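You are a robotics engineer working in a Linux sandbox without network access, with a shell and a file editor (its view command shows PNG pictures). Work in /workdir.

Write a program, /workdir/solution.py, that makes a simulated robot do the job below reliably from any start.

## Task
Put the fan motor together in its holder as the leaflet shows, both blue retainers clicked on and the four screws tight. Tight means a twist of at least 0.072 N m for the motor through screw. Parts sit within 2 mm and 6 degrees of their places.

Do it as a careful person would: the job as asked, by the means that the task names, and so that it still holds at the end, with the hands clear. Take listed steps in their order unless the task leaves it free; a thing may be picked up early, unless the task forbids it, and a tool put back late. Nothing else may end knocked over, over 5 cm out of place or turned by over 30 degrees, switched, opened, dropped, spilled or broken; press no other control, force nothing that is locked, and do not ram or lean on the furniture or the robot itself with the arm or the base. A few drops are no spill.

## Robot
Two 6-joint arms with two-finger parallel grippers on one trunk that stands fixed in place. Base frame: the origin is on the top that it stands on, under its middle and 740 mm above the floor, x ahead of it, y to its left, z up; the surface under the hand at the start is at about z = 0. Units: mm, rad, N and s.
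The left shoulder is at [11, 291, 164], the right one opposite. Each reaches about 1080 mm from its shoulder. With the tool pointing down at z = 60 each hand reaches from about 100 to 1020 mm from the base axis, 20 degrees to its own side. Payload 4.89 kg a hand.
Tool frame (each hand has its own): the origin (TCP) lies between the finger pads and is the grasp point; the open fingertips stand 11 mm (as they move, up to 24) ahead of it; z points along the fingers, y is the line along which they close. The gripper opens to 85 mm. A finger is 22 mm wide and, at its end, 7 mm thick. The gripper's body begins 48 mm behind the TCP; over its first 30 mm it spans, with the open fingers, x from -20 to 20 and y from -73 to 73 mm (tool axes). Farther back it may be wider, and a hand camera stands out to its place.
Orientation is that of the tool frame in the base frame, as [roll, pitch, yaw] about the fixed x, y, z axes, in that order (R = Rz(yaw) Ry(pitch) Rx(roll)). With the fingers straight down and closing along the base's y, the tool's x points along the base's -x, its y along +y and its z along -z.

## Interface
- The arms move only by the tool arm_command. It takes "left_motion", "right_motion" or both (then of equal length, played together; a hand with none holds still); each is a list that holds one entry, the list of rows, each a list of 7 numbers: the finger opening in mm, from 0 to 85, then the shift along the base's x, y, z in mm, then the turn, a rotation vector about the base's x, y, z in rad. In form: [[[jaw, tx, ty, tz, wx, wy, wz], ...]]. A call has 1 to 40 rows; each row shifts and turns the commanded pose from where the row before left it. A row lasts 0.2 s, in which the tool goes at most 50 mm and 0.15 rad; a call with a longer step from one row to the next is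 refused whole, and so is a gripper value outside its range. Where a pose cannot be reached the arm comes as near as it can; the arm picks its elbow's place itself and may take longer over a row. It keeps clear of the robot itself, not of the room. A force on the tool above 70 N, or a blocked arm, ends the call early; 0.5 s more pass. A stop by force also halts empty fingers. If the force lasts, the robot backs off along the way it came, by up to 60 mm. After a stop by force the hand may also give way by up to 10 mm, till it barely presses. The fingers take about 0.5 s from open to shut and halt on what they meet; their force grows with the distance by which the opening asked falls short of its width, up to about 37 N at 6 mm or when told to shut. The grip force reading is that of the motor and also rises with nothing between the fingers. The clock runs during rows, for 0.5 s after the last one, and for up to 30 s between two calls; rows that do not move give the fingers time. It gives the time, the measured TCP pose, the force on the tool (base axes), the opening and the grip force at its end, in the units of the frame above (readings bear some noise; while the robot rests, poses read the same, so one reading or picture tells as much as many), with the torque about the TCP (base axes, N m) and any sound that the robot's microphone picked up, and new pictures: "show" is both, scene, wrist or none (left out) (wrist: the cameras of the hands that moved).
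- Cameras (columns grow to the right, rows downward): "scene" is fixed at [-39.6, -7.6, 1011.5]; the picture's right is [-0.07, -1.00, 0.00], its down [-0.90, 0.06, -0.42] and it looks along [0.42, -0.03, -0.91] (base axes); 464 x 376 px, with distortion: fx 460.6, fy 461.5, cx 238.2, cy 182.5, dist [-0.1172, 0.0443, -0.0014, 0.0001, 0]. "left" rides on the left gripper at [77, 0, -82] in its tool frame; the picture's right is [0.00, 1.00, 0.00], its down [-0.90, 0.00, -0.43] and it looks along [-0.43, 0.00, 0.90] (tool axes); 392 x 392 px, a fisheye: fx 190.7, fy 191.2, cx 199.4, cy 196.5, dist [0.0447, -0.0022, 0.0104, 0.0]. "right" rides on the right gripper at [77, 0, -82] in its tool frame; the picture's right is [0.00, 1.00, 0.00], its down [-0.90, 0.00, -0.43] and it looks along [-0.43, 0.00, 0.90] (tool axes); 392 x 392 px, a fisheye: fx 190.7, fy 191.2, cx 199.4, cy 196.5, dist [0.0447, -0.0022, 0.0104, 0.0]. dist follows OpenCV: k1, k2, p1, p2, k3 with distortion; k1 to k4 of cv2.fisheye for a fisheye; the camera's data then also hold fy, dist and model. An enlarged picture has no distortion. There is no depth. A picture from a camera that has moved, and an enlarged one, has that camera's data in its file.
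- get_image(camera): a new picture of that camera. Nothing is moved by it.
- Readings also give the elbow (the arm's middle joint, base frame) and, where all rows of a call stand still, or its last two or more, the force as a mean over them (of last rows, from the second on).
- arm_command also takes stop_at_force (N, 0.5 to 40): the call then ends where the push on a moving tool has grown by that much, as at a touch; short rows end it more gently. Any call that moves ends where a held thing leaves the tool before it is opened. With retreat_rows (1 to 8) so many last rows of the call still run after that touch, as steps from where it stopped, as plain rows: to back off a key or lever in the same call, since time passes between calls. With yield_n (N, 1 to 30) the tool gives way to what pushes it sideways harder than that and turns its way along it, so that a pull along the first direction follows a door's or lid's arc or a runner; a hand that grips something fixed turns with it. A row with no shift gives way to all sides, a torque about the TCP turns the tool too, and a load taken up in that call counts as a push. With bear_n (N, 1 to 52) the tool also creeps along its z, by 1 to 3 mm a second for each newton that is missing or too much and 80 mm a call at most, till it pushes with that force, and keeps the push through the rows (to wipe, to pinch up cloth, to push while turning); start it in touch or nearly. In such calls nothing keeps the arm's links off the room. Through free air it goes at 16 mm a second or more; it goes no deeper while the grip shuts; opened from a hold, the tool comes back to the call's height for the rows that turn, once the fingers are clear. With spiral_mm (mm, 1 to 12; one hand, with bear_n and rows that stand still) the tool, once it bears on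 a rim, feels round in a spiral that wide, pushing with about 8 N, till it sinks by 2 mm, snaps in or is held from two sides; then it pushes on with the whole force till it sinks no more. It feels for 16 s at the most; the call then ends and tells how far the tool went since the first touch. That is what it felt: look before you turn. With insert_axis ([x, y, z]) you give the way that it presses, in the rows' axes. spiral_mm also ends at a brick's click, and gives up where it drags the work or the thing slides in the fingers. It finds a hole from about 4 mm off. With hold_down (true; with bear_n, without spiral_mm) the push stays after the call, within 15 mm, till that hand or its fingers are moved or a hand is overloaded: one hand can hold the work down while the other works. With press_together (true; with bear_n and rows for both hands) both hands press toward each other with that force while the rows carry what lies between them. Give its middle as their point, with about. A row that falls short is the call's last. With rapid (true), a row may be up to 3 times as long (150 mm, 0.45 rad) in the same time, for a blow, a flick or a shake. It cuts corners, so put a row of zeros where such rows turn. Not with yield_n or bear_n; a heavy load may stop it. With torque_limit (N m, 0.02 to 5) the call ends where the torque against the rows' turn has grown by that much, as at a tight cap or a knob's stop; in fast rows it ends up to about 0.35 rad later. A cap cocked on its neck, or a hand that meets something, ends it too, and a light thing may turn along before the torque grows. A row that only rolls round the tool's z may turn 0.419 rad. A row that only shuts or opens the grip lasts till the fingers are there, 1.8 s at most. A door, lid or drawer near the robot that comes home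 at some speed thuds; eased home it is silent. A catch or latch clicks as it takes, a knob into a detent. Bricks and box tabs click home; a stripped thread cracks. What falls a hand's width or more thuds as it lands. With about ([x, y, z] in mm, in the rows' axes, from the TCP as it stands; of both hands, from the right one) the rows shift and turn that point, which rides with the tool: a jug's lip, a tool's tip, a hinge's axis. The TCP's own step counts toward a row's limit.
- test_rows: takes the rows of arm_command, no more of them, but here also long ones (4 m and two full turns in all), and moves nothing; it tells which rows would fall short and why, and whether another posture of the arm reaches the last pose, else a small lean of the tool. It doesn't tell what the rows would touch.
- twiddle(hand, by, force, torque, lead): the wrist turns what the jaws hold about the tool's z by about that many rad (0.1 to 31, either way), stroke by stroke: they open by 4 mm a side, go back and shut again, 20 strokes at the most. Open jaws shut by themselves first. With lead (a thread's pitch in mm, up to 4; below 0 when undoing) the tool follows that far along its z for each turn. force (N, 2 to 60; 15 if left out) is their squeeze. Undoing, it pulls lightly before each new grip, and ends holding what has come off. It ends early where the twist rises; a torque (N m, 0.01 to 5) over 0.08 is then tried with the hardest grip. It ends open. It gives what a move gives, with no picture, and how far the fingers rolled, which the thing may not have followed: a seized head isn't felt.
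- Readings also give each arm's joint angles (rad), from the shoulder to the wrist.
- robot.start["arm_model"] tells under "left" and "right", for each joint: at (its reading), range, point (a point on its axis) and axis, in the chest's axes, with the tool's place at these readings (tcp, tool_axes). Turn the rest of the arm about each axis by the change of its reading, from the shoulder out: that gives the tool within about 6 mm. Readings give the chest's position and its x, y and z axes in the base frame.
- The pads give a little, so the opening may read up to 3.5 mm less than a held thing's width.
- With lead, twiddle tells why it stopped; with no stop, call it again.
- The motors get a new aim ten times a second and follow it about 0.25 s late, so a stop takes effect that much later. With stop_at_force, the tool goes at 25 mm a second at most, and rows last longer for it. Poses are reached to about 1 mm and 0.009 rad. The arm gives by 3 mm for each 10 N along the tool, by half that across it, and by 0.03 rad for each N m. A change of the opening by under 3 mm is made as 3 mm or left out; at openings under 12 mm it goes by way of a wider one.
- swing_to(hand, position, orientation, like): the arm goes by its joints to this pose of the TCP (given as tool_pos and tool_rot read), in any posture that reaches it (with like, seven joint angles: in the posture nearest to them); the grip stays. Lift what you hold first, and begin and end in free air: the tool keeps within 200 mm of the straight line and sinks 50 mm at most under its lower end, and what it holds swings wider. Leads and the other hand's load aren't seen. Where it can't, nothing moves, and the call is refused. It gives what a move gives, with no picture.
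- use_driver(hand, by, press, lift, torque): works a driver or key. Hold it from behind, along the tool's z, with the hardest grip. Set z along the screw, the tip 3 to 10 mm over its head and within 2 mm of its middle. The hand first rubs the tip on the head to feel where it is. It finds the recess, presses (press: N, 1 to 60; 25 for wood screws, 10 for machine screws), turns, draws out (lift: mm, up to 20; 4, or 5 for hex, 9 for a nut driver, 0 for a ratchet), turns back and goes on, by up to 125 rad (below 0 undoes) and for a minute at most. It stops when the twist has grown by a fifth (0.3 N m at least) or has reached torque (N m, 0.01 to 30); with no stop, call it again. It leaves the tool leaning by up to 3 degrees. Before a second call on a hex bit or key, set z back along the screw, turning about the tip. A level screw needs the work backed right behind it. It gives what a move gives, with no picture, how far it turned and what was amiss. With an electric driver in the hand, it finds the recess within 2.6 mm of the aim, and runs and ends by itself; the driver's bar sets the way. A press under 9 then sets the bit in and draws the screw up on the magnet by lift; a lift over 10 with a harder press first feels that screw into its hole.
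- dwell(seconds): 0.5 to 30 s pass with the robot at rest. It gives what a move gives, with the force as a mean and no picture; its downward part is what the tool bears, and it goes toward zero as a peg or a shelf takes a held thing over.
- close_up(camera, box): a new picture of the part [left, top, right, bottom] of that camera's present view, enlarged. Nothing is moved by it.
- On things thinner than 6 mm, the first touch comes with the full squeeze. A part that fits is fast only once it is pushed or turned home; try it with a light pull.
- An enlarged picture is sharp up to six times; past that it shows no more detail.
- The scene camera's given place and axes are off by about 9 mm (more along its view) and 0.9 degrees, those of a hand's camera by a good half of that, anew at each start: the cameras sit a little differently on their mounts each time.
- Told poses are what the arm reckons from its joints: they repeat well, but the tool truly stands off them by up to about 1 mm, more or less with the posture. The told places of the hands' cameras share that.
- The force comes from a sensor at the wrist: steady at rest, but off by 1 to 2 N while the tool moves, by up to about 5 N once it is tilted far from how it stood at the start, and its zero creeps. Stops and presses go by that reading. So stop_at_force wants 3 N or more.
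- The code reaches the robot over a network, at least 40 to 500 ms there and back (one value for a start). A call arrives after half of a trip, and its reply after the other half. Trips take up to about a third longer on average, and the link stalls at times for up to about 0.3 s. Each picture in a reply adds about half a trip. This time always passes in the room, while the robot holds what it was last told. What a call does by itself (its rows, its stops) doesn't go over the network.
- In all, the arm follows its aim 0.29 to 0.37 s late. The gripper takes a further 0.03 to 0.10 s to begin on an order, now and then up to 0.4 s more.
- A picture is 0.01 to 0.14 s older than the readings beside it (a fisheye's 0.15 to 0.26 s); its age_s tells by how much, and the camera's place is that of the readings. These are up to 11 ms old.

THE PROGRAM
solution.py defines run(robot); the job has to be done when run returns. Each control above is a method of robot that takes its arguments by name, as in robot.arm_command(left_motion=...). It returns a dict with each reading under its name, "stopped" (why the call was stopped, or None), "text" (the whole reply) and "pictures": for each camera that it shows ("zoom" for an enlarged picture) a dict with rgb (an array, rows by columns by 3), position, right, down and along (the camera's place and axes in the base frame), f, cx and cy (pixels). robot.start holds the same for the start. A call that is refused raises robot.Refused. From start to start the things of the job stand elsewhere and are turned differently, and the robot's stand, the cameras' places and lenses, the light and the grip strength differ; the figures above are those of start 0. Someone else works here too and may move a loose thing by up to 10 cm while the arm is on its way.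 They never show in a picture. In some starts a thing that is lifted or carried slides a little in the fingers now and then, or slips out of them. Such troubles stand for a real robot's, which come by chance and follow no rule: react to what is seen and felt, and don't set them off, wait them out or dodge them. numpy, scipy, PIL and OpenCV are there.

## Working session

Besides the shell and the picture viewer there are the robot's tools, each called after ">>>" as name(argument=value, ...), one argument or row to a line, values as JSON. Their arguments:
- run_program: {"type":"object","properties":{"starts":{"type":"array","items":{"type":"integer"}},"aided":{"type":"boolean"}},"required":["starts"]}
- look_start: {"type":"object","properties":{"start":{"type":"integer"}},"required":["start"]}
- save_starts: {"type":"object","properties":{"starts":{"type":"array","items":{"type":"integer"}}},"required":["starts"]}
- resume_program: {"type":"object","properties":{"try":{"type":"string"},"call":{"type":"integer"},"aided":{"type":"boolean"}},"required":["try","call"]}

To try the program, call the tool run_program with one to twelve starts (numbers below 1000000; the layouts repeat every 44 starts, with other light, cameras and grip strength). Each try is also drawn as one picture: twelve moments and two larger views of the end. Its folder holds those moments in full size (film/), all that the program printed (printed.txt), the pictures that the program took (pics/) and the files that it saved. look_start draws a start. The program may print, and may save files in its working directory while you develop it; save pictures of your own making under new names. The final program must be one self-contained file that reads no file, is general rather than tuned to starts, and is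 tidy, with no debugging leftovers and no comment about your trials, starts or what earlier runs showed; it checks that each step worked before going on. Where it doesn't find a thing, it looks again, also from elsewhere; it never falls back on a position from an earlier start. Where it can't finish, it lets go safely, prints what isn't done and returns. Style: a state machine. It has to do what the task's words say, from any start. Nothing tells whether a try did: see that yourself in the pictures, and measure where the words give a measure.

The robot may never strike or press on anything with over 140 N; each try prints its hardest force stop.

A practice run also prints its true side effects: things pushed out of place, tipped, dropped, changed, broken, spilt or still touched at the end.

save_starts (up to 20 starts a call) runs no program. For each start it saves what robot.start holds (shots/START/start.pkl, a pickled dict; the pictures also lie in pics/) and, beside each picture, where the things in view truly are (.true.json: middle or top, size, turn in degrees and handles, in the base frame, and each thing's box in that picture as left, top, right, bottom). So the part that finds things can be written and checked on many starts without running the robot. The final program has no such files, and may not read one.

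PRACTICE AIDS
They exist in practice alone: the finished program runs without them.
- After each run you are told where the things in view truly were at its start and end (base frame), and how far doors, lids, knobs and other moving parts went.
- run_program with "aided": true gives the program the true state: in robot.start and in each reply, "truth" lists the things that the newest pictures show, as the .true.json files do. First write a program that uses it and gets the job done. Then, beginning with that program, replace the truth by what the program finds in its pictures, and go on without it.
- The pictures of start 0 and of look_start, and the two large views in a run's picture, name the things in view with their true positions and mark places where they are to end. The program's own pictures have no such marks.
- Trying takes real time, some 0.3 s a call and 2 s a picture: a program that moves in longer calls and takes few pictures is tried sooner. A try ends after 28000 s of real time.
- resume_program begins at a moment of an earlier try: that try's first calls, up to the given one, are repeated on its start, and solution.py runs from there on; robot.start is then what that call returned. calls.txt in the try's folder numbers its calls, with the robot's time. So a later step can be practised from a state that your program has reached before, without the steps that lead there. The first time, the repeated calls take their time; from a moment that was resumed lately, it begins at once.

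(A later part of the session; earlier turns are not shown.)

```bash
cd /workdir && cat src/c_things.py
```

```text
# ---------------------------------------------------------------- the things of the job
# A thing's frame has its origin in the middle of its foot and z along its axis.

@dataclass
class Grip:
    """How a part is taken: its width, the heights on its axis at which the pads may begin, how far
    they reach past that, the angles between the fingers and the axis in which it can be fitted,
    the opening asked, the room left between the fingers while they come down, how much farther
    the pads may reach when it is only put aside, and the step between the yaws that suit it."""
    width: float
    heights: tuple
    depth: float
    angles: tuple = (0.0,)
    squeeze: float = 0.0
    spare: float = 9.0
    deeper: float = 0.0
    yaw_step: float = PI / 12


@dataclass
class Solid:
    """A box about z or, with no half_y, a tube. With corner there are four, that far out on x and y."""
    half_x: float
    half_y: float
    bottom: float
    top: float
    bore: float = -np.inf
    corner: float = 0.0

    def distance(self, points):
        level, z = np.abs(points[..., :2]) - self.corner, points[..., 2:]
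        if self.half_y:
            level = level - (self.half_x, self.half_y)
        else:
            radius = np.linalg.norm(level, axis=-1, keepdims=True)
            level = np.maximum(radius - self.half_x, self.bore - radius)
        out = np.concatenate([level, np.maximum(self.bottom - z, z - self.top)], -1)
        return np.linalg.norm(np.maximum(out, 0), axis=-1) + np.minimum(out.max(-1), 0)

    def points(self):
        x, y = self.half_x + self.corner, (self.half_y or self.half_x) + self.corner
        return grid(np.linspace(-x, x, 3 + int(x / 7)), np.linspace(-y, y, 3 + int(y / 7)),
                    np.linspace(self.bottom, self.top, 2 + int((self.top - self.bottom) / 20)))


def tube(radius, bottom, top, **options):
    return Solid(radius, 0, bottom, top, **options)


@dataclass(eq=False)
class Kind:
    """A sort of thing. solids: what it fills; period: its symmetry about z (0: round); tint: bounds
    on its redness, yellowness and brightness against the table; rests: the (tilt, height of its
    origin) in which it may lie, the usual ones first; head: what shows of it when it stands in a
    hole. A thing without a grip stays where it is."""
    name: str
    shape: Shape
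    solids: list
    period: float = 0.0
    tint: tuple = ((-9, -9, -9), (9, 9, 9))
    grip: Grip = None
    rests: tuple = ((0.0, 0.0),)
    usual: int = 1
    head: Shape = None

    def __post_init__(self):
        self.points = np.vstack([solid.points() for solid in self.solids])
        self.radius, self.height = self.points[:, :2].max(), self.points[:, 2].max()
        self.span = np.hypot(self.radius, self.radius if self.period else self.height / 2)


@dataclass(eq=False)
class Thing:
    kind: Kind
    pose: np.ndarray
    score: float = 1.0

    @property
    def middle(self):
        return apply(self.pose, [0, 0, self.kind.height / 2])

    @property
    def bottom(self):
        return apply(self.pose, self.kind.points)[:, 2].min()

    @property
    def top(self):
        return apply(self.pose, self.kind.points)[:, 2].max()

    @property
    def upright(self):
        return tilt_of(self.pose) < 0.05

    def distance(self, points):
        """How far the points are from the thing (below 0 inside)."""
        points = apply(inverse(self.pose), points)
        return np.min([solid.distance(points) for solid in self.kind.solids], 0)


def ring_kind(name, shape, tint, grip, tilts=(0, 90, 20, 40, 60)):
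    radius, height = shape.profile.max(0)
    rests = [(t, radius * np.sin(t) + height * max(-np.cos(t), 0)) for t in np.radians(tilts)]
    grip = replace(grip, deeper=grip.heights[0] - grip.depth - 0.5)
    return Kind(name, shape, [tube(radius, 0, height)], 0.0, tint, grip, rests)


def shield(top, *edges):
    """An end shield: the edges of a quarter of it, and its bearing cup, whose rim is at top."""
    cup = [(4.75, top - 15), (15, top - 15), (15, top - 0.45), (14.55, top), (13.2, top),
           (12.5, top - 0.8), (12.5, top - 5), (5.7, top - 5), (4.75, top - 5.9)]
    slot = rectangle(4, 11, top - 10.9, (23, 0))
    return Shape(fourfold(slot, *edges), profile=cup, hidden=[cup[k] for k in (0, 1, 3, 5, 6)])


HOLES = 24.5 * np.array([[1, 1], [-1, -1], [-1, 1], [1, -1]])
SCREW_PLACES = np.array([[0, y, 4] for y in (45, 15, -15, -45)], float)
WOOD = ((0.15, 0.25, -1.2), (1.1, 1.3, 9))
GREY = ((-0.2, -0.2, -9), (0.3, 0.3, 9))
SLANTS = tuple(np.radians([45, 60, 30]))

HOLDER = Kind("holder", block(55, 55, 30, circle(5.85, 30, n=32), fourfold(circle(3.6, 30.2, (49, 49)))),
              [Solid(55, 55, 0, 31), Solid(44, 44, 0, 35)], PI / 2, WOOD)
SCREW_BLOCK = Kind("screw block", block(15, 62, 32), [Solid(15, 62, 0, 32)], PI, WOOD)
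ROTOR_STAND = Kind("rotor stand", block(28, 28, 40, circle(4.3, 40)), [Solid(28, 28, 0, 40)], PI / 2, WOOD)
DRIVER_STAND = Kind("driver stand", block(35, 53, 69.5, circle(5.4, 69.5)), [Solid(35, 53, 0, 70)], PI, WOOD)
BATTEN = Kind("batten", block(45, 5.5, 9), [Solid(45, 5.5, 0, 9)], PI, WOOD)
SHEET = [(-5, -210, 110), (-5, -210, 4), (-5, 210, 4), (-5, 210, 110)]
LEAFLET = Kind("leaflet", Shape(*map(line, SHEET, SHEET[1:]), skin=line((-5, -200, 8), (-5, 200, 8))),
               [Solid(5, 212, 0, 324)], 2 * PI, ((0.06, 0.06, -9), (9, 9, 9)), rests=[(np.radians(35), 0.0)])
POST = Kind("camera post", None, [tube(110, 0, 100), tube(40, 0, 1000)])
ARM_BASE = Kind("arm's base", None, [tube(98, 0, 210)])
WALL = Kind("wall", None, [Solid(65, 700, 0, 1000)])
WALLS = [posed([480, 0, 0]), posed([0, 675, 0], PI / 2), posed([0, -675, 0], PI / 2)]    # from the holder

REAR_SHIELD = Kind(
    "rear end shield",
    shield(15, line([34, -16, 4.1], [34, 16, 4.1]), circle(5.9, 29.7, HOLES[0]), circle(2.35, 29.3, HOLES[0])),
    [Solid(34, 34, 0, 4.5), tube(15, 0, 10), tube(15, 0, 15, bore=12.5), tube(6, 0, 34, corner=24.5)],
    PI / 2, GREY, Grip(29, (15,), 8.5))
FRONT_SHIELD = Kind(
    "front end shield", shield(35, line([34, -28, 24.1], [34, 28, 24.1]), circle(2.75, 24.1, HOLES[0])),
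    [Solid(34, 34, 0, 24.5), tube(15, 0, 30), tube(15, 0, 35, bore=12.5)],
    PI / 2, GREY, Grip(29, (35,), 8.5))
WINDING = [(19.5, 31), (28, 31), (28, 37), (25.5, 41), (22, 41), (19.5, 37)]
STATOR = Kind(
    "stator", Shape(fourfold(line([31, -26, 30.6], [31, 26, 30.6]), circle(2.8, 30.6, HOLES[0])),
                    profile=WINDING, hidden=WINDING, skin=circle(24, 41.5)),
    [Solid(31, 31, 0, 31), tube(28, 0, 42, bore=19)], PI / 2, ((0.4, 0.2, -9), (9, 9, 9)), Grip(62, (31,), 14, spare=12, yaw_step=PI / 2))
SHAFT = [(0, 0), (2.7, 0), (4, 1.4), (4, 51.6), (15.8, 51.6), (17, 53.1), (17, 71.7), (15.8, 73.2),
         (4, 73.2), (4, 154.6), (2.7, 156), (0, 156)]
ROTOR = Kind(
    "rotor", Shape(profile=SHAFT, hidden=[SHAFT[k] for k in (1, 3, 8, 10)]),
    [tube(4, 0, 156), tube(17, 51.5, 73.5)], 0.0, GREY, Grip(8, (114, 128, 144), 12, SLANTS, spare=16),
    [(PI / 2, 17), (np.radians(98.5), 27.2), (np.radians(77), 4),
     *((tilt, 4 * np.sin(tilt)) for tilt in np.radians([7, 20, 35, 50, 65]))], usual=2,
    head=Shape(profile=[(0, 135), (4, 135), *SHAFT[-3:]], hidden=[(4, 135)]))
SCREW_HEAD = [(4.5, 47.7), (4.5, 50.4), (3.3, 52), (0, 52)]
SCREW = Kind(
    "screw", Shape(profile=[(0, 0), (1.5, 0), (2.1, 0.6), (2.1, 47.7), *SCREW_HEAD]),
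    [tube(2.1, 0, 52), tube(4.5, 47.7, 52)], 0.0, GREY, Grip(8.8, (52,), 8, (0.0, *SLANTS)),
    [(np.radians(87.2), 2.1)], head=Shape(profile=[(0, 47.7), *SCREW_HEAD]))
PATCH = [(-21.1, y, z) for y, z in ((13.2, 124.8), (13.2, 189.5), (-13.2, 189.5), (-13.2, 124.8))]
LABEL = np.vstack([line(a, b, 16) for a, b in zip(PATCH, PATCH[1:] + PATCH[:1])])
CROSS = fourfold(line([1.1, 1.1, 220], [5, 1.1, 220], 5), line([1.1, -1.1, 220], [5, -1.1, 220], 5))
BODY = [(3.1, 86), (12, 92), (21, 118), (20.9, 220), (0, 220)]
DRIVER = Kind(
    "driver", Shape(LABEL, profile=[(0, 0), (0.5, 0), (2.5, 5), (2.5, 19), (3.1, 19), *BODY],
                    hidden=[(2.5, 19), (3.1, 19), *BODY]),
    [tube(3.2, 0, 86), tube(22, 86, 220)], 2 * PI, grip=Grip(42, (220,), 42, spare=18, yaw_step=2 * PI),
    head=Shape(LABEL, CROSS, skin=CROSS))
CAP = [(13, 0), (15, 0), (15, 9.05), (14.55, 9.5), (10.5, 9.5), (10.5, 10.6), (10.1, 11), (8.9, 11),
       (8.5, 10.4), (8.5, 9.5), (5.5, 9.5), (4.75, 8.7), (4.75, 8), (5.3, 7.5), (13, 7.5)]
RETAINER = ring_kind("retainer", Shape(profile=CAP, hidden=[CAP[k] for k in (3, 4, 6, 7, 9, 10)]),
                     ((-9, -9, -9), (0.06, -0.03, 9)), Grip(29.7, (9.5,), 6.5),
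                     (0, 90, 180, 20, 40, 60, 160, 135))
BUSH = ring_kind("bush", ring(4.25, 7, 12, 0.9, 0.45), ((0.15, 0.3, -1.5), (0.9, 9, 0.3)), Grip(14, (12,), 5.7))
FELT = ring_kind("felt ring", ring(7.4, 12, 10, 0.8, 0.45), ((0.05, 0.25, -0.5), (0.4, 9, 9)),
                 Grip(23.3, (10,), 3.8, squeeze=23))
WASHER = ring_kind("washer", ring(4.3, 8, 4, 0.8, 0.4), ((0.35, -0.2, -9), (9, 0.3, 9)),
                   Grip(16, (4,), 3.5, squeeze=13, spare=7))
SLEEVE = ring_kind("sleeve", ring(4.3, 7, 10, 0.8, 0.4), ((-0.2, -0.2, -9), (0.25, 0.22, -0.15)),
                   Grip(13.8, (10,), 5))

FIXTURES = [DRIVER_STAND, SCREW_BLOCK, ROTOR_STAND, BATTEN]
LOOSE = [STATOR, FRONT_SHIELD, REAR_SHIELD, ROTOR, RETAINER, FELT, WASHER, BUSH, SLEEVE, SCREW]


def resting_poses(kind, rests, scale):
    """The ways the kind may lie, each with its middle over the origin."""
    poses = []
    for tilt, z in rests:
        sweep = kind.span * (1 if kind.period else np.sin(tilt)) if kind.grip else 0
        period = kind.period if tilt == 0 else 2 * PI
        for yaw in np.arange(0, period, min(3.2 * scale / sweep, 0.5)) if sweep else [0.0]:
            pose = posed([0, 0, z], yaw, tilt)
            poses.append(shifted(pose, -at(Thing(kind, pose).middle, 0)))
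    return poses


def looseness(kind, pose):
    """How far a thing that lies about like pose may be off it: along x, y, z, then about them."""
    if not kind.grip:
        return 3, 3, 0, 0, 0, 0.01
    if tilt_of(pose) < 0.01:
        return 3, 3, 0, 0, 0, 0.1 * bool(kind.period)
    return 3, 3, 0.3, 0.02, 0.02, 0.1


def spot(picture, kind, centre, half, rests, count=1):
    """The likeliest things of the kind whose middle is within half of centre."""
    scale = max(min(kind.span / 24, 1.8), min(picture.pixel_size(at(centre, 0)), 0.8))
    poses = [shifted(pose, at(centre, 0)) for pose in resting_poses(kind, rests, scale)]
    things = []
    for score, pose in search(picture, kind.shape, poses, half + scale, scale, count):
        if score > 0.25:
            pose, share = fit([picture], kind.shape, pose, looseness(kind, pose), 2 * scale)
            tint = picture.tint(kind.shape, pose)
            if ((tint > kind.tint[0]) & (tint < kind.tint[1])).all():
                things.append(Thing(kind, pose, (score + share) / 2))
    return things


def locate(pictures, kind, centre, half, floors):
    """The things of the kind that two pictures show within half of centre, lying in any way on or
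    near one of the floors; the likeliest first."""
    things = []
    for (picture, other), (tilt, z), floor in itertools.product(
            itertools.permutations(pictures), kind.rests, floors):
        for thing in spot(picture, kind, centre, half, [(tilt, z + floor)]):
            ray = unit(picture.eye - thing.middle)
            moves = np.array([posed(ray * step) for step in np.arange(-12, 12.1, 0.75)])
            rates = rate(other, kind.shape, thing.pose, moves, kind.span / 24)
            spread = (3, 3, 3, 0.15, 0.15, 0.15) if tilt and kind.grip else (3, 3, 3, 0, 0, 0.1 * bool(kind.period))
            pose, share = fit(pictures, kind.shape, moves[rates.argmax()] @ thing.pose, spread, 2.0)
            if not tilt and pose[2, 3] < 3:
                pose, share = fit(pictures, kind.shape, posed(at(pose[:3, 3], 0), yaw_of(pose)), looseness(kind, pose))
            things.append(Thing(kind, pose, (thing.score + rates.max() + share) / 3))
    things = [thing for thing in things if thing.bottom > -4]
    return sorted(things, key=lambda thing: -thing.score - 0.05 * thing.upright)


def measure(pictures, kind, pose, half, spread):
    """The thing that stands within half of pose, turned about the same way."""
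    shape = kind.head if kind.head and tilt_of(pose) < 0.05 else kind.shape
    scale = max(min(kind.radius / 20, 1.0), pictures[0].pixel_size(apply(pose, shape.middle)))
    score, pose = search(pictures[0], shape, [pose], half, scale)[0]
    pose, share = fit(pictures, shape, pose, spread, 3 * scale)
    return Thing(kind, pose, (score + share) / 2)


def follow(picture, held):
    """The held thing as the picture shows it: where it was, or slid along the pads."""
    kind, tool = held.kind, picture.tool
    pads = tool @ posed([0, 0, fingertip(picture.opening) - kind.grip.depth / 2])
    spread = 1.5, 0.5, 0.2, 0.01, 0.02 * (kind.height > 45), 0.03 * bool(kind.period)
    pose, share = fit([picture], kind.shape, held.pose, spread, 2.0, pads)
    slides = grid(np.arange(-9, 9.1, 0.3), [0], np.arange(-6, 9.1, 0.3) if kind.height > 100 else [0])
    moves, far = np.array([posed(tool[:3, :3] @ slide) for slide in slides]), np.abs(slides).max(1) > 1.3
    shape = kind.head if kind in (SCREW, DRIVER) else kind.shape
    rates, start = max(((rate(picture, shape, start, moves, 0.25), start) for start in (pose, held.pose)),
                       key=lambda pair: pair[0].max())
    if rates[far].max() > rates[~far].max() + 0.1:
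        pose, share = fit([picture], kind.shape, moves[rates.argmax()] @ start, spread, 1.0, pads)
    return Thing(kind, pose, share)
```

```bash
cd /workdir && cat src/d_hands.py
```

```text
# ---------------------------------------------------------------- hands
# Balls are rows of x, y, z and radius.

PALM = np.array([[0, 0, -95, 48], [0, 0, -140, 48], [0, 0, -190, 48], [50, 0, -92, 26], [77, 0, -82, 28]])


def finger_balls(opening):
    across = opening / 2 + np.array([1, 6.5])
    return grid(np.linspace(-10, 10, 6), [*across, *-across], fingertip(opening) - np.array([1, 5, 11, 17]), [1])


def gripper_balls(opening):
    """Balls that fill the gripper and its camera, in the tool's frame."""
    half = opening / 2
    links = grid([-5, 5], half + np.array([7, 17, 25]), fingertip(opening) - np.array([26, 36, 46]), [8])
    side = np.vstack([links, grid([0], [20, max(half + 15, 45)], [-45, -65], [22])])
    return np.vstack([finger_balls(opening), side, side * [1, -1, 1, 1], PALM])


def balls_at(centres, radius):
    return np.hstack([centres, np.full((len(centres), 1), radius)])


def carried(balls, pose):
    return np.hstack([apply(pose, balls[:, :3]), balls[:, 3:]])


def lowest(balls):
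    return (balls[:, 2] - balls[:, 3]).min()


def gap(balls, things):
    return min([(thing.distance(balls[:, :3]) - balls[:, 3]).min() for thing in things], default=np.inf)


def apart(balls, others):
    return (cdist(balls[:, :3], others[:, :3]) - balls[:, 3:] - others[:, 3]).min()


@dataclass(eq=False)
class Posture:
    """Where the arm points, how its wrist is rolled, and balls that fill its two halves."""
    heading: float
    roll: float
    upper: np.ndarray
    lower: np.ndarray


class Hand:
    """One arm with its gripper and camera. Poses are in the frame that both hands share."""

    def __init__(self, robot, side):
        self.robot, self.side, self.reply = robot, side, robot.start
        self.outward = 1 if side == "left" else -1
        self.base = np.add(robot.start["chest position"], robot.start["arm_model"][side]["point"][0])
        self.mount, self.bias, self.shift = np.eye(4), np.zeros(3), np.zeros(3)
        self.lens = robot.start["pictures"][side]
        self.lens_pose = inverse(self.told) @ camera_pose(self.lens)
        self.jaw = 85.0
        self.load = None    # the thing in the fingers, with its pose in the tool's frame
        self.heard = ""
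        self.park = tool_pose([450, 260 * self.outward, 560], 0)
        posture = self.posture(self.park)
        self.parked = np.vstack([posture.upper, posture.lower, carried(gripper_balls(85), self.park)])

    @property
    def told(self):
        pose = posed(self.reply[f"{self.side}_tool_pos"])
        pose[:3, :3] = Rotation.from_euler("xyz", self.reply[f"{self.side}_tool_rot"]).as_matrix()
        return pose

    @property
    def pose(self):
        return shifted(self.told, self.shift)

    @property
    def opening(self):
        return float(self.reply[f"{self.side}_gripper_width"])

    @property
    def push(self):
        """The upward force on the tool."""
        return float(self.reply[f"{self.side}_ft_force"][2])

    def spans(self, kind):
        """Whether the fingers stand as they would on a thing of the kind."""
        return abs(self.opening - kind.grip.width + 0.3) < 2.3

    @property
    def tips(self):
        """The height of the fingers' lowest point."""
        return lowest(carried(finger_balls(self.opening), self.pose))

    @property
    def foot(self):
        """Where the foot of the held thing is."""
        return (self.pose @ self.load.pose)[:3, 3]

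    def posture(self, tool):
        """How the arm stands with its tool at that pose; None out of reach."""
        wrist = tool[:3, 3] - 242 * tool[:3, 2]
        out = (wrist - self.base)[:2]
        if norm(out) < 170:
            return None
        heading = np.arctan2(out[1], out[0]) + self.outward * np.arcsin(134 / norm(out))
        ahead, left = turn([0, 0, heading]).T[:2]
        inward = -self.outward * left
        knuckle = wrist - 100 * unit(np.cross(tool[:3, 2], left))
        x, z = (knuckle - self.base) @ ahead, knuckle[2] - self.base[2]
        length = np.hypot(x, z)
        roll = np.arctan2(-left @ tool[:3, 0], left @ tool[:3, 1])
        if not 145 < length < 800 or abs(roll) > 3.02:
            return None
        rise = np.arctan2(z, x) + np.arccos((425 ** 2 + length ** 2 - 392 ** 2) / (2 * 425 * length))
        elbow = self.base + 425 * (np.cos(rise) * ahead + np.sin(rise) * UP)
        upper = np.vstack([balls_at(self.base + np.outer([70, 138], inward), 82),
                           balls_at(np.linspace(self.base, elbow, 10) + 138 * inward, 72)])
        forearm = np.linspace(elbow + 7 * inward, knuckle - 127 * inward, 7)
        return Posture(heading, roll, upper, balls_at(np.vstack([forearm, knuckle, wrist]), 60))

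    def balls(self):
        """Balls that fill the gripper and its load, or the fingers' next place, in the tool's frame."""
        balls = gripper_balls(self.opening)
        if self.load:
            return np.vstack([balls, balls_at(apply(self.load.pose, self.load.kind.points), 0)])
        return np.vstack([balls, gripper_balls(self.jaw)]) if abs(self.jaw - self.opening) > 3 else balls

    @property
    def bottom(self):
        """The height of the lowest point of the gripper and its load."""
        return lowest(carried(self.balls(), self.pose))

    def effort(self, tool):
        """What a pose costs: the way there, a stretched or cramped arm, a wrist near its stop."""
        posture = self.posture(tool)
        way = np.abs(self.coordinates(tool) - self.coordinates(self.pose)) @ [0.002, 0.002, 0, 0.7, 0.7]
        reach = norm((posture.lower[-1, :3] - self.base)[:2])
        return (way + max(reach - 450, 0) / 50 + max(260 - reach, 0) / 15
                + 15 * max(abs(posture.roll) - 2.5, 0))

    def coordinates(self, tool):
        """x, y, z, the yaw counted the way that keeps the wrist within its range, and the lean."""
        yaw, lean = yaw_and_lean(tool)
        out, posture = tool[:3, 3] - self.base, self.posture(tool)
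        near = posture.heading + posture.roll if posture else np.arctan2(out[1], out[0])
        return np.array([*tool[:3, 3], near + wrap(yaw - near), lean])

    def path(self, corners, step, swing=0.13):
        """Tool poses through the corners, at most step (mm) and swing (rad) apart."""
        poses = corners[:1]
        for a, b in itertools.pairwise(map(self.coordinates, corners)):
            n = int(max(1, np.ceil(norm((b - a)[:3]) / step), np.ceil(np.abs(b - a)[3:].sum() / swing)))
            poses += [tool_pose(v[:3], *v[3:]) for v in np.linspace(a, b, n + 1)[1:]]
        return poses

    def rows(self, corners, step, swing=0.13):
        return [[float(v) for v in (self.jaw, *(b - a)[:3, 3],
                                    *Rotation.from_matrix(b[:3, :3] @ a[:3, :3].T).as_rotvec())]
                for a, b in itertools.pairwise(self.path([self.pose, *corners], step, swing))]

    def steps(self, shift, step):
        n = int(np.ceil(norm(shift) / step)) or 1
        return [[float(v) for v in (self.jaw, *(shift / n), 0, 0, 0)] for _ in range(n)]

    def still(self, count):
        return self.steps(np.zeros(3), 1) * count

    def objection(self, corners):
        """Why the robot could not go through the corners; empty if it could."""
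        text = self.robot.test_rows(**{f"{self.side}_motion": [self.rows(corners, 120, 0.5)[:40]]})["text"]
        return text if "fall short" in text else ""

    def note(self, reply):
        self.reply = reply
        self.heard += str(reply.get("heard") or "")
        return reply["stopped"] or ""

    def play(self, rows, **options):
        """Returns whether a touch ended the rows; any other stop is trouble."""
        for first in range(0, len(rows), 40):
            motion = {f"{self.side}_motion": [rows[first:first + 40]]}
            stopped = self.note(self.robot.arm_command(**motion, **options))
            if self.load and ("left the tool" in stopped or not self.spans(self.load.kind)):
                name, self.load = self.load.kind.name, None
                raise Trouble(f"the {name} slipped out of the {self.side} hand")
            if "as much as was asked" in stopped:
                return True
            if stopped:
                raise Trouble(f"the {self.side} hand was stopped: {stopped}")
        return False

    def move(self, *corners):
        """Goes through the corners, with a short halt at each so that none is cut."""
        self.play(self.rows([corner for corner in corners for _ in range(2)], 28))
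        if norm((self.pose - corners[-1])[:3, 3]) > 8:
            raise Trouble(f"the {self.side} hand fell short of its aim")

    def slide(self, shift, step=15.0):
        self.play(self.steps(shift, step) + self.still(1))

    def feel(self, shift, force, step):
        """Moves by shift, or till it touches with force; returns whether it touched.
        The force reading jumps at times, so an early touch must come twice at one place."""
        goal, before = self.pose[:3, 3] + shift, np.inf
        while self.play(self.steps(goal - self.pose[:3, 3], step), stop_at_force=force):
            left = norm(goal - self.pose[:3, 3])
            if left < 3.5 or before - left < 1.2:
                return True
            before, step = left, min(step, 2)
        return False

    def settle(self, target, point=(0, 0, 0), tolerance=0.45):
        """Brings point (in the tool's frame) to target with small corrections."""
        for gain in (1, 1, 0.7, 0.5, 0.5):
            miss = target - apply(self.pose, point)
            if norm(miss[:2]) < tolerance and abs(miss[2]) < 1:
                return
            self.slide(gain * miss)

    def grip(self, opening):
        self.jaw = float(min(opening, 85))
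        self.play(self.still(2))

    def look(self, point, radius):
        """An enlarged picture of what lies within radius of point."""
        lens, v = self.lens, apply(inverse(self.pose @ self.lens_pose @ self.mount), point)
        off_axis = max(norm(v[:2]), 1e-6)
        angle = np.arctan2(off_axis, v[2])
        angle *= 1 + sum(k * angle ** (2 * i + 2) for i, k in enumerate(lens["dist"]))
        middle = np.array([lens["cx"], lens["cy"]]) + lens["f"] * angle * v[:2] / off_axis
        size = np.array(np.shape(lens["rgb"])[1::-1])
        half = np.clip(lens["f"] * np.arctan(radius / norm(v)), size[0] / 12, size[0] / 2.6)
        middle = np.clip(middle, half, size - half)
        box = [int(round(k)) for k in (*(middle - half), *(middle + half))]
        return Picture(self.robot.close_up(camera=self.side, box=box)["pictures"]["zoom"], self)

    def calibrate(self, pictures, holder):
        """Fits the camera's mount to pictures of the holder taken all round; returns its pose."""
        far = pictures[:3]
        self.bias = at(np.mean([(p.told - p.told_tool @ self.lens_pose)[:2, 3] for p in far], 0), 0)
        places = np.array([thing.pose[:3, 3] for picture in far
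                           for thing in spot(picture, HOLDER, holder[:3, 3], 30, HOLDER.rests)])
        if len(places) < 3:
            raise Trouble(f"the {self.side} camera does not see the holder")
        holder = posed(places.mean(0))
        offsets = [(holder[:3, 3] - place) @ p.camera[:3, :3] for place, p in zip(places, far)]
        mount = self.mount @ posed(np.mean(offsets, 0))

        def pose_of(x):
            self.mount = mount @ nudged(np.eye(4), x[:6], np.eye(4))
            for picture in pictures:
                picture.correct()
            return nudged(holder, [x[6], x[7], 0, 0, 0, x[8]], holder)

        spread = [6, 6, 8, 0.01, 0.01, 0.01, 10, 10, 0.01]
        x, share = adjust(pictures, HOLDER.shape, pose_of, spread, [14, 10, 6, 4, 2.5, 2, 2])
        if share < 0.5:
            self.mount = np.eye(4)
            raise Trouble(f"the {self.side} camera does not agree with the holder")
        return pose_of(x)

    def check_load(self):
        """Measures how the held thing sits in the fingers."""
        kind = self.load.kind
        held = Thing(kind, self.pose @ self.load.pose)
        held = follow(self.look(held.middle, kind.span + 10), held)
        self.load = Thing(kind, inverse(self.pose) @ held.pose, held.score)
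        if held.score < 0.3:
            if self.reply[f"{self.side}_grip_force"] < 0.35:
                self.load = None
            raise Trouble(f"the {kind.name} is not where the fingers took it")
```

```bash
cd /workdir && cat src/e_bench.py
```

```text
# ---------------------------------------------------------------- the bench

LEANS = np.radians([0, 15, -15, 30, -30, 45, -45])
OFFSETS = (0, 4, -4, 7, -7, 8.3, -8.3)    # of a part from the middle of the pads
AROUND = [radius * np.array([np.cos(a), np.sin(a), 0])
          for radius, n in ((1.1, 6), (2.2, 10)) for a in np.arange(n) * 2 * PI / n]
# Rounds of looking at the table: the hand (1: left, -1: right), its x and y, and its yaw.
ROUNDS = [[(1, 400, 285, 0.0), (-1, 400, -285, 0.0), (-1, 400, 0, 0.0)],
          [(1, 350, 330, 0.6), (1, 350, 60, -0.6), (-1, 350, -330, -0.6), (-1, 350, -60, 0.6)],
          [(1, 440, 240, -1.6), (1, 300, 40, 1.6), (-1, 440, -240, 1.6), (-1, 300, -40, -1.6)]]
TILES = grid([-250, -75, 100], [-95, 95])
CELLS = grid([-50, 50], [-50, 50])


@dataclass(eq=False)
class Grasp:
    """The tool's pose round a thing, and the pose that the thing then has in the tool's frame.
    From a grasp that isn't direct the thing can only be put aside."""
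    cost: float
    tool: np.ndarray
    held: np.ndarray
    direct: bool
    hand: Hand = None

    def __lt__(self, other):
        return self.cost < other.cost


def resting(kind, held):
    """The pose of the likeliest rest in which a thing that is held so can be set down, if any."""
    angle = np.arccos(np.clip(-held[2, 2], -1, 1))
    return next((posed(z * UP, 0, tilt) for tilt, z in kind.rests[:2] if abs(angle - tilt) < 1.1), None)


def ways_to_take(thing):
    """All grasps that suit the thing as it lies, whatever stands round it."""
    kind, grip, axis = thing.kind, thing.kind.grip, thing.pose[:3, 2]
    first = yaw_of(thing.pose) if thing.upright else np.arctan2(axis[1], axis[0])
    tip, closed = fingertip(grip.width), finger_balls(grip.width)
    rest = PI / 2 if tilt_of(thing.pose) > 2.2 else kind.rests[0][0]    # overturned, it goes by its rim
    costs = {rest + lean: 25 + 10 * abs(lean) for lean in LEANS if not (thing.upright and kind.head)}
    costs.update({angle: 2 * n for n, angle in enumerate(grip.angles)})
    for angle, height, offset, lift in itertools.product(costs, grip.heights, OFFSETS, (0, 0.3, 0.6)):
        direct = angle in grip.angles
        depth = grip.depth + (0 if direct else grip.deeper)
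        anchor, side = apply(thing.pose, height * UP), np.outer(-np.linspace(0, depth, 20), UP)
        floor = anchor[2] - depth if thing.upright else 0.7
        for yaw in first + np.arange(0, 2 * PI - 0.01, grip.yaw_step):
            ahead, left = np.array([[np.cos(yaw), np.sin(yaw), 0], [-np.sin(yaw), np.cos(yaw), 0]])
            lean = wrap(angle - np.arctan2(axis @ ahead, axis[2]))
            if abs(axis @ left) > 0.13 or abs(lean) > 1.1:
                continue
            tool = tool_pose(anchor, yaw, lean) @ posed([offset, 0, depth - tip])
            tool = shifted(tool, (max(floor - lowest(carried(closed, tool)), 0) + lift * depth) * UP)
            held = posed((anchor - tool[:3, 3]) @ tool[:3, :3] * [1, 0, 1], 0, angle - PI)
            x, _, z = apply(held, side).T
            inside = np.minimum(11 - np.abs(x), tip - z)    # how far the line of touch is within the pads
            bite, spin = depth * np.mean(inside > -0.01), first - yaw if kind.period else 0
            held = held @ posed(-height * UP, spin)
            drop = -lowest(carried(closed, resting(kind, held) @ inverse(held))) if grip.deeper else 0
            if bite > 0.35 * grip.depth and inside.max() > 2 and drop < 3.5:
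                cost = (costs[angle] + 0.8 * abs(x[0]) + 12 * (1 - bite / depth) + 2 * max(drop, 0)
                        + 10 * max(3 - inside.max(), 0) + 8 * abs(wrap(spin, PI / 2))
                        + 1.5 * grip.heights.index(height) + 20 * abs(axis @ left))
                yield Grasp(cost, tool, held, direct)


def column(balls, pose):
    """What the balls sweep on their way down to pose."""
    return np.vstack([carried(balls, shifted(pose, z * UP)) for z in (0, 10, 25, 45, 70)])


def alike(pose, other, distance):
    return norm((pose - other)[:3, 3]) < distance and norm((pose - other)[:3, :3]) < 0.1


class Bench:
    """Both hands and all that is known of the table. While one hand works the other is parked."""

    def __init__(self, robot):
        self.hands = {1: Hand(robot, "left"), -1: Hand(robot, "right")}
        self.room = [Thing(POST, posed([-40, 0, 0]))]
        self.room += [Thing(ARM_BASE, posed(at(hand.base, 0))) for hand in self.hands.values()]
        self.things = []     # what stands or lies about
        self.stack = []      # what has been put in its place
        self.ghosts = []     # what wasn't there at a closer look
        self.refused = []    # grasps that could not be made
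        self.tiles = {}      # the pictures of each round
        self.origin = None   # where the held thing was taken from

    def known(self, kind):
        return [thing for thing in self.things if thing.kind is kind]

    @property
    def obstacles(self):
        return self.things + self.stack

    def ceiling(self, point):
        """The height of what stands near point."""
        plumb = np.linspace(at(point, 0), at(point, 200), 21)
        return max([thing.top for thing in self.obstacles
                    if thing.kind is not LEAFLET and thing.distance(plumb).min() < 45], default=0)

    # -- moving

    def leeway(self, hand, poses, balls):
        """How far the arm keeps from itself, the other arm and the room at the poses, and its links
        from the things. balls fill its gripper."""
        postures = [hand.posture(pose) for pose in poses]
        if None in postures:
            return -np.inf
        ends = [np.vstack([carried(balls, pose), p.lower[-2:]]) for pose, p in zip(poses, postures)]
        links = np.vstack([posture.lower for posture in postures])
        whole = np.vstack([links, *ends])
        return min(*(apart(end, posture.upper) for end, posture in zip(ends, postures)),
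                   apart(whole, self.hands[-hand.outward].parked), gap(whole, self.room),
                   gap(links, self.obstacles) - 10)

    def clear(self, hand, poses, leeway, margin):
        balls = hand.balls()
        swept = np.vstack([carried(balls, pose) for pose in poses])
        return gap(swept, self.obstacles) > margin and self.leeway(hand, poses, balls) >= leeway

    def routes(self, hand, goal):
        """Lists of corners that lead up, across and down to goal, clear of all that is known:
        straight, in a bow away from the robot, or by a place where the wrist has room to turn."""
        start, balls = hand.pose, hand.balls()
        if not self.clear(hand, [goal], 0, 0.5):
            return
        leeway = min(8, *(self.leeway(hand, [pose], balls) - 2 for pose in (start, goal)))
        leeway = max(leeway, -12)
        rises = [next((rise for rise in range(0, 400, 20)
                       if not self.clear(hand, [shifted(pose, (rise + 20) * UP)], leeway, 0)), 400)
                 for pose in (start, goal)]
        for bow in (0, 90, 180, None):
            for level in min(start[2, 3], goal[2, 3]) + 20 * np.arange(12) ** 1.3:
                up, over = (shifted(pose, np.clip(level - pose[2, 3], 0, rise) * UP)
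                            for pose, rise in zip((start, goal), rises))
                a, b = hand.coordinates(up), hand.coordinates(over)
                x, y, _, yaw, lean = (a + b) / 2
                vias = ([tool_pose([340, 100 * hand.outward, level], *v[3:]) for v in (a, b)] if bow is None
                        else [tool_pose([x + bow, y, level], yaw, lean)])
                path = hand.path([up, *vias, over], 20)[1:]
                if min(lowest(carried(balls, pose)) for pose in path) > 45 and self.clear(hand, path, leeway, 14):
                    yield [up, *vias, over, goal]
                    break

    def travel(self, hand, goal, depth=0.0):
        """Takes the hand to goal if it can get there and sink by depth; returns whether it did."""
        for corners in self.routes(hand, goal):
            if goal is not hand.park:
                self.park(self.hands[-hand.outward])
            objection = hand.objection(corners + [shifted(goal, -depth * UP)])
            if not objection:
                hand.move(*corners)
                return True
            if "no clear posture" in objection:
                break
        return False

    def park(self, hand):
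        return alike(hand.pose, hand.park, 10) or self.travel(hand, hand.park)

    def effort(self, hand, tool, balls):
        """The hand's effort at the pose; it grows as the arm's leeway there and above shrinks."""
        leeway = self.leeway(hand, [shifted(tool, z * UP) for z in (0, 40, 80)], balls)
        return hand.effort(tool) + max(30 - leeway, 0) / 3 if leeway > 2 else np.inf

    # -- finding things

    def missing(self, wanted):
        return [kind for kind in dict.fromkeys(wanted) if len(self.known(kind)) < wanted.count(kind)]

    def credible(self, thing, eye):
        """Whether the thing is neither inside nor behind another, and no known ghost."""
        sight = balls_at(np.linspace(thing.middle, eye, 120), 0)
        return gap(sight, self.obstacles) > -0.5 and not any(
            ghost.kind is thing.kind and norm(ghost.middle - thing.middle) < 10 for ghost in self.ghosts)

    def add(self, thing):
        self.things.append(thing)
        if thing.kind is HOLDER:
            self.room[3:] = [Thing(WALL, thing.pose @ wall) for wall in WALLS]
        if thing.kind is DRIVER_STAND:
            self.things.append(Thing(DRIVER, thing.pose @ posed([0, 0, 6], -PI / 2)))
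        if thing.kind is SCREW_BLOCK:
            self.things += [Thing(SCREW, thing.pose @ posed(place)) for place in SCREW_PLACES]

    def seek(self, kind, point, half, floors):
        """Looks twice, from above all things, for one of the kind near point; None if there is none."""
        x, y = np.clip(point[:2], (280, -330), (450, 330))
        hand, pictures = self.hands[1 if y > 0 else -1], []
        hand.jaw = 0.0
        for shift in ((0, -50), (0, 50), (90, -50), (90, 50)):
            if len(pictures) < 2 and self.travel(hand, tool_pose(at(np.add((x, y), shift), 275), 0)):
                pictures.append(hand.look(point, kind.span + half + 5))
        return next((thing for thing in locate(pictures, kind, point, half, floors) if thing.score > 0.45
                     and any(self.credible(thing, picture.eye) for picture in pictures)), None)

    def recognise(self, tiles, wanted):
        """Adds what the tiles (picture, centre) show of the wanted things, usual rests first.
        What is doubtful gets a closer look."""
        for usual, kind in itertools.product((True, False), [HOLDER, *FIXTURES, *LOOSE]):
            rests, tries = kind.rests[:kind.usual] if usual else kind.rests[kind.usual:], 3
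            if kind not in self.missing(wanted) or not rests:
                continue
            found = [(thing, picture) for picture, centre in tiles for cell in CELLS
                     for thing in spot(picture, kind, centre + cell, 50, rests, 1 + (kind.span < 25))]
            for thing, picture in sorted(found, key=lambda pair: -pair[0].score):
                if tries and thing.score > 0.35 and kind in self.missing(wanted) and self.credible(thing, picture.eye):
                    sure = kind is HOLDER or usual and thing.score > 0.65
                    if seen := thing if sure else self.seek(kind, thing.middle, 15, [0]):
                        self.add(seen)
                    else:
                        self.ghosts.append(thing)
                        tries -= 1

    def search(self, wanted):
        """Looks over the table, from ever new places, till all wanted things are known."""
        for n, posts in enumerate(ROUNDS):
            if not self.missing(wanted):
                return
            if n not in self.tiles:
                self.tiles[n] = []
                for side, x, y, yaw in posts:
                    hand = self.hands[side]
                    hand.jaw = 0.0
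                    if self.travel(hand, tool_pose([x, y, 350], yaw)):
                        self.tiles[n] += [(hand.look(at(c, 0), 150), c) for c in TILES + (x, y)]
            for picture, _ in self.tiles[n]:
                picture.correct()
            self.recognise(self.tiles[n], wanted)
        self.ghosts = []

    def find_leaflet(self):
        """It stands up at the far side, where a camera or a wrist could meet it."""
        for hand, y in itertools.product(self.hands.values(), (0, 100)):
            hand.jaw = 0.0
            if not self.known(LEAFLET) and self.travel(hand, tool_pose([380, y * hand.outward, 400], 0)):
                picture = hand.look([520, 0, 40], 380)
                found = [thing for cell in grid(range(470, 721, 60), range(-240, 241, 60))
                         for thing in spot(picture, LEAFLET, cell, 30, LEAFLET.rests)]
                self.things += sorted((t for t in found if t.score > 0.4), key=lambda t: -t.score)[:1]

    def calibrate(self, pictures, height):
        """Each hand adds three views of the holder to its pictures and fits its camera to them."""
        holder, poses = self.known(HOLDER)[0], []
        for hand in self.hands.values():
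            hand.jaw, hand.shift = 85.0, np.zeros(3)
            above = at(holder.middle, height)
            heading = hand.posture(tool_pose(above, 0)).heading
            for roll in (-2 * PI / 3, 0, 2 * PI / 3):
                if self.travel(hand, tool_pose(above, heading + roll)):
                    pictures[hand].append(hand.look(holder.middle, 90))
            if len(pictures[hand]) < 3:
                raise Trouble(f"the {hand.side} hand can't look at the holder from all sides")
            poses.append(hand.calibrate(pictures[hand], holder.pose))
        holder.pose = poses[1]
        self.hands[1].shift = at((poses[1] - poses[0])[:2, 3], 0)

    def view(self, hand, thing, height):
        """Two pictures of the thing from different sides, with the hand at height."""
        pictures, (x, y, _, yaw, _) = [], hand.coordinates(hand.pose)
        shape = thing.kind.head or thing.kind.shape
        point = apply(thing.pose, shape.middle)
        for swing in (0, 1, -1, 2, 0.5, -0.5):
            if len(pictures) < 2 and self.travel(hand, tool_pose(at(point, height), yaw + swing * PI / 2)):
                pictures.append(hand.look(point, np.linalg.norm(shape.edges[:, :3] - shape.middle, axis=1).max() + 9))
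        if len(pictures) < 2:
            raise Trouble(f"the {thing.kind.name} can't be looked at from two sides")
        return pictures

    def examine(self, hand, thing, afresh):
        """Corrects the thing's pose by a close look; forgets the thing if it isn't there."""
        kind = thing.kind
        stands = kind.head and thing.upright
        point = apply(thing.pose, kind.head.middle) if stands else thing.middle
        pictures = [hand.look(point, (3 * kind.radius if stands else kind.span) + 12)]
        best = measure(pictures, kind, thing.pose, 8, looseness(kind, thing.pose))
        if afresh and not stands and (best.score < 0.7 or not thing.upright):
            if any(self.travel(hand, shifted(hand.pose, side * hand.pose[:3, 1])) for side in (70, -70)):
                pictures.append(hand.look(point, kind.span + 12))
                best = next(iter(locate(pictures, kind, point, 10, [max(thing.bottom, 0)])), best)
        if best.score < 0.4:
            self.things.remove(thing)
            self.ghosts.append(thing)
            raise Trouble(f"the {kind.name} is no longer where it was seen")
        thing.pose = best.pose

    # -- taking and leaving things

    def grasps(self, thing):
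        """The grasps that keep clear of the other things, cheapest first."""
        grip = thing.kind.grip
        near = [other for other in self.obstacles if other is not thing and other.distance(thing.middle) < 350]
        opened = gripper_balls(grip.width + grip.spare)
        balls = np.vstack([opened, finger_balls(grip.width)])
        heap = sorted(ways_to_take(thing))
        while heap:
            grasp = heapq.heappop(heap)
            if grasp.hand:
                if not any(other.hand is grasp.hand and alike(other.tool, grasp.tool, 12) for other in self.refused):
                    yield grasp
                continue
            swept = column(opened, grasp.tool)
            if gap(swept, [thing]) < 0.5 or lowest(swept) < -3:
                continue
            room = min(gap(column(balls, grasp.tool), near), 12)
            for hand in self.hands.values():
                effort = self.effort(hand, grasp.tool, balls) if room > 0.5 else np.inf
                if effort < np.inf:
                    cost = grasp.cost + effort + 30 / (1 + room) - 30 / 13
                    heapq.heappush(heap, replace(grasp, cost=cost, hand=hand))

    def choose(self, kind):
        """The thing of the kind that is easiest to take, else a part that lies next to one, else None."""
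        wanted = self.known(kind)
        neighbours = [thing for thing in self.things if thing.kind in LOOSE and thing.kind is not kind
                      and any(thing.distance(other.middle) < kind.span + 40 for other in wanted)]
        for things in (wanted, neighbours):
            costs = [next((grasp.cost for grasp in self.grasps(thing)), np.inf) for thing in things]
            if min(costs, default=np.inf) < np.inf:
                return things[np.argmin(costs)]
        self.refused = []
        return None

    def approach(self, thing):
        """Brings a hand above the best grasp that it can reach, and returns that."""
        grip = thing.kind.grip
        for grasp in self.grasps(thing):
            height = max(thing.top + 25, 60) - lowest(carried(finger_balls(grip.width), grasp.tool))
            grasp.hand.jaw = min(grip.width + grip.spare, 85)
            self.refused.append(grasp)
            if self.travel(grasp.hand, shifted(grasp.tool, height * UP), height):
                return self.refused.pop()
        raise Trouble(f"neither hand can get at the {thing.kind.name}")

    def aim_at(self, thing):
        """Approaches and examines the thing till the hand stands right above its grasp."""
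        grasp = self.approach(thing)
        for afresh in (True, False, False):
            before = grasp
            self.examine(grasp.hand, thing, afresh)
            grasp = self.approach(thing)
            if grasp.hand is before.hand and alike(grasp.tool, before.tool, 5):
                break
        return grasp

    def take(self, thing, grasp):
        hand, kind, grip = grasp.hand, thing.kind, thing.kind.grip
        hover, goal = hand.pose[2, 3], grasp.tool[:3, 3]
        above = goal + (grip.depth + 6) * UP
        self.refused.append(grasp)
        if hand.feel(above - hand.pose[:3, 3], 5, 5):
            raise Trouble(f"the fingers met something above the {kind.name}")
        hand.settle(above, tolerance=0.7)
        on_table = lowest(carried(finger_balls(grip.width), grasp.tool)) < 1.5
        hand.feel(goal - 2.5 * on_table * UP - hand.pose[:3, 3], 4, 0.8 if on_table else 1.5)
        if hand.pose[2, 3] > goal[2] + 2:
            raise Trouble(f"the fingers met something at the {kind.name}")
        self.refused = []
        hand.grip(grip.squeeze if grasp.direct else 0.94 * grip.squeeze)
        if not hand.spans(kind):
            raise Trouble(f"the fingers did not close on the {kind.name}")
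        miss = (goal - hand.pose[:3, 3]) @ grasp.tool[:3, :3]
        hand.load = Thing(kind, shifted(grasp.held, miss * [1, 0, 1]))
        self.tiles, self.origin = {}, grasp.tool @ grasp.held
        try:
            hand.slide((hover - hand.pose[2, 3]) * UP, 10)
            hand.check_load()
        finally:
            if hand.load:
                self.things.remove(thing)

    def bring(self, hand, poses, height, exactly=True):
        """Brings the held thing to height above that of the poses which suits the arm best."""
        def tool_for(pose):
            return shifted(pose, (height - pose[2, 3]) * UP) @ inverse(hand.load.pose)

        efforts = [self.effort(hand, pose @ inverse(hand.load.pose), hand.balls()) for pose in poses]
        for pose in (poses[n] for n in np.argsort(efforts) if efforts[n] < np.inf):
            if self.travel(hand, tool_for(pose), height - pose[2, 3]):
                if exactly:
                    hand.check_load()
                    hand.move(tool_for(pose))
                return pose
        raise Trouble(f"the {hand.load.kind.name} can't be brought to its place")

    def lower(self, hand, entry, home):
        """Feels the held thing's foot down from entry to home, trying round about where it sticks."""
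        foot, height = hand.load.pose[:3, 3], entry[2] + 2.5
        slack = 5 if hand.load.kind.height > 100 else 1.8
        hand.settle(at(entry, hand.foot[2]), foot, 1.0)
        if hand.feel(at(entry, height + 2) - hand.foot, 5, 4):
            height = hand.foot[2] + 2.5
        offset, centre, deepest, around = np.zeros(3), np.zeros(3), np.inf, iter(())
        while offset is not None:
            share = np.clip((entry[2] - height) / (entry[2] - home[2]), 0, 1)
            hand.settle(at(entry + share * (home - entry), height) + centre + offset, foot)
            hand.feel(home + centre + offset - 1.5 * UP - hand.foot, 5, 1.3)
            if hand.foot[2] < home[2] + slack:
                return
            if hand.foot[2] < deepest - 2:
                centre, deepest, around = centre + offset, hand.foot[2], iter(AROUND)
            height, offset = hand.foot[2] + 2.5, next(around, None)
            hand.slide(2.5 * UP)
        raise Trouble(f"the {hand.load.kind.name} does not go into its place")

    def let_go(self, hand):
        """Opens the fingers and lifts them clear."""
        thing = Thing(hand.load.kind, hand.pose @ hand.load.pose)
        hand.load = None
        hand.grip(thing.kind.grip.width + thing.kind.grip.spare)
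        hand.slide((max(self.ceiling(thing.middle), thing.top, 40) + 20 - hand.tips) * UP)

    def set_down(self, hand):
        """Lowers the held thing till it rests on whatever is under it, and lets go."""
        if not hand.feel(min(15 - hand.bottom, 0) * UP, 5, 4):
            hand.feel(-20 * UP, 4, 1.5)
        self.let_go(hand)

    def withdraw(self, hand):
        """Lifts the hand clear of what stands round it; unless it has a load, it first opens."""
        rise = max(self.ceiling(hand.foot if hand.load else hand.pose[:3, 3]), 40) + 20 - hand.bottom
        if rise > 0:
            if not hand.load:
                hand.grip(hand.opening + 8)
            hand.slide(rise * UP)

    def free_places(self, hand, rest):
        """Poses with room round them in which the held thing can be left, and taken again."""
        kind = hand.load.kind
        spots = grid(range(160, 461, 20), range(-260, 261, 20), [0])
        spots = spots[[min(norm((spot - h.base)[:2]) for h in self.hands.values()) > 290 for spot in spots]]
        lying = [posed(0.0, yaw) @ rest for yaw in np.arange(8) * PI / 4]
        poses = [shifted(pose, at(spot - Thing(kind, pose).middle, 0)) for spot in spots for pose in lying]
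        axes = np.array([apply(pose, np.linspace([0, 0, 0], kind.height * UP, 7)) for pose in poses])
        rooms = np.min([thing.distance(axes).min(1) for thing in self.obstacles], 0) - kind.radius
        costs = np.linalg.norm(axes[:, 3] - hand.foot, axis=1) / 50 - np.minimum(rooms, 50)
        usual = tilt_of(rest) < kind.rests[0][0] + 0.1
        for pose in (poses[n] for n in np.argsort(costs)[:150] if rooms[n] > 10):
            if self.effort(hand, pose @ inverse(hand.load.pose), hand.balls()) < 10:
                grasp = next(self.grasps(Thing(kind, pose)), None)
                if grasp and (grasp.direct or not usual):
                    yield pose

    def put_aside(self, hand):
        """Lays the held thing on a free spot; one that is held on end goes back into its hole."""
        kind = hand.load.kind
        rest = resting(kind, hand.load.pose)
        if rest is None:
            poses, height = [self.origin], self.ceiling(self.origin[:3, 3]) + 15
        else:
            poses, height = list(itertools.islice(self.free_places(hand, rest), 6)), rest[2, 3] + 55
        pose = self.bring(hand, poses, height, exactly=False)
        self.set_down(hand)
        self.things.append(Thing(kind, pose))

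    def pushes(self, thing):
        """Poses of the shut fingers behind a thing, each with a shift after which it can be taken."""
        balls, body = gripper_balls(0), apply(thing.pose, thing.kind.points)
        flat = thing.pose if thing.upright or thing.kind.head else posed(at(thing.middle, 0))
        for length, heading in itertools.product((30, 60, 100), np.arange(16) * PI / 8):
            ahead, left = turn(heading * UP).T[:2]
            track = balls_at(np.vstack([body + way * ahead for way in range(20, length + 15, 10)]), 0)
            if gap(track, self.obstacles + self.room) < 3 or not any(
                    self.grasps(Thing(thing.kind, shifted(flat, length * ahead)))):
                continue
            back = ((thing.middle - body) @ ahead).max() + 12
            for lean, spin, aside, height in itertools.product(
                    LEANS, np.arange(4) * PI / 2, (0, 5, -5), (max(thing.bottom, 0) + 1.5, thing.top - 4)):
                fingers = carried(finger_balls(0), tool_pose(0.0, heading + spin, lean))
                tips = fingers[fingers[:, 2] < lowest(fingers) + 3, :3].mean(0)
                place = at(thing.middle - back * ahead + aside * left - tips, height - lowest(fingers))
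                tool, shift = tool_pose(place, heading + spin, lean), (length + 8) * ahead
                swept = np.vstack([column(balls, shifted(tool, k * shift)) for k in np.linspace(0, 1, 6)])
                if lowest(swept) > 0 and gap(column(balls, tool), [thing]) > 1 and gap(swept, self.obstacles) > 1:
                    yield tool, shift

    def nudge(self, thing):
        """Pushes a thing that no hand can take out into the open, and looks where it then lies."""
        rise, balls = max(thing.top + 25, 60), gripper_balls(0)
        self.things.remove(thing)
        for tool, shift in self.pushes(thing):
            for hand in self.hands.values():
                hand.jaw = 0.0
                if (max(self.effort(hand, pose, balls) for pose in (tool, shifted(tool, shift))) < np.inf
                        and self.travel(hand, shifted(tool, rise * UP), rise)):
                    if not hand.feel(-rise * UP, 5, 3):
                        hand.feel(shift, 8, 3)
                    hand.slide(rise * UP)
                    seen = self.seek(thing.kind, thing.middle + shift, 35, [0])
                    self.things += [seen] if seen else []
                    return
        raise Trouble(f"neither hand can get at the {thing.kind.name}")
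```

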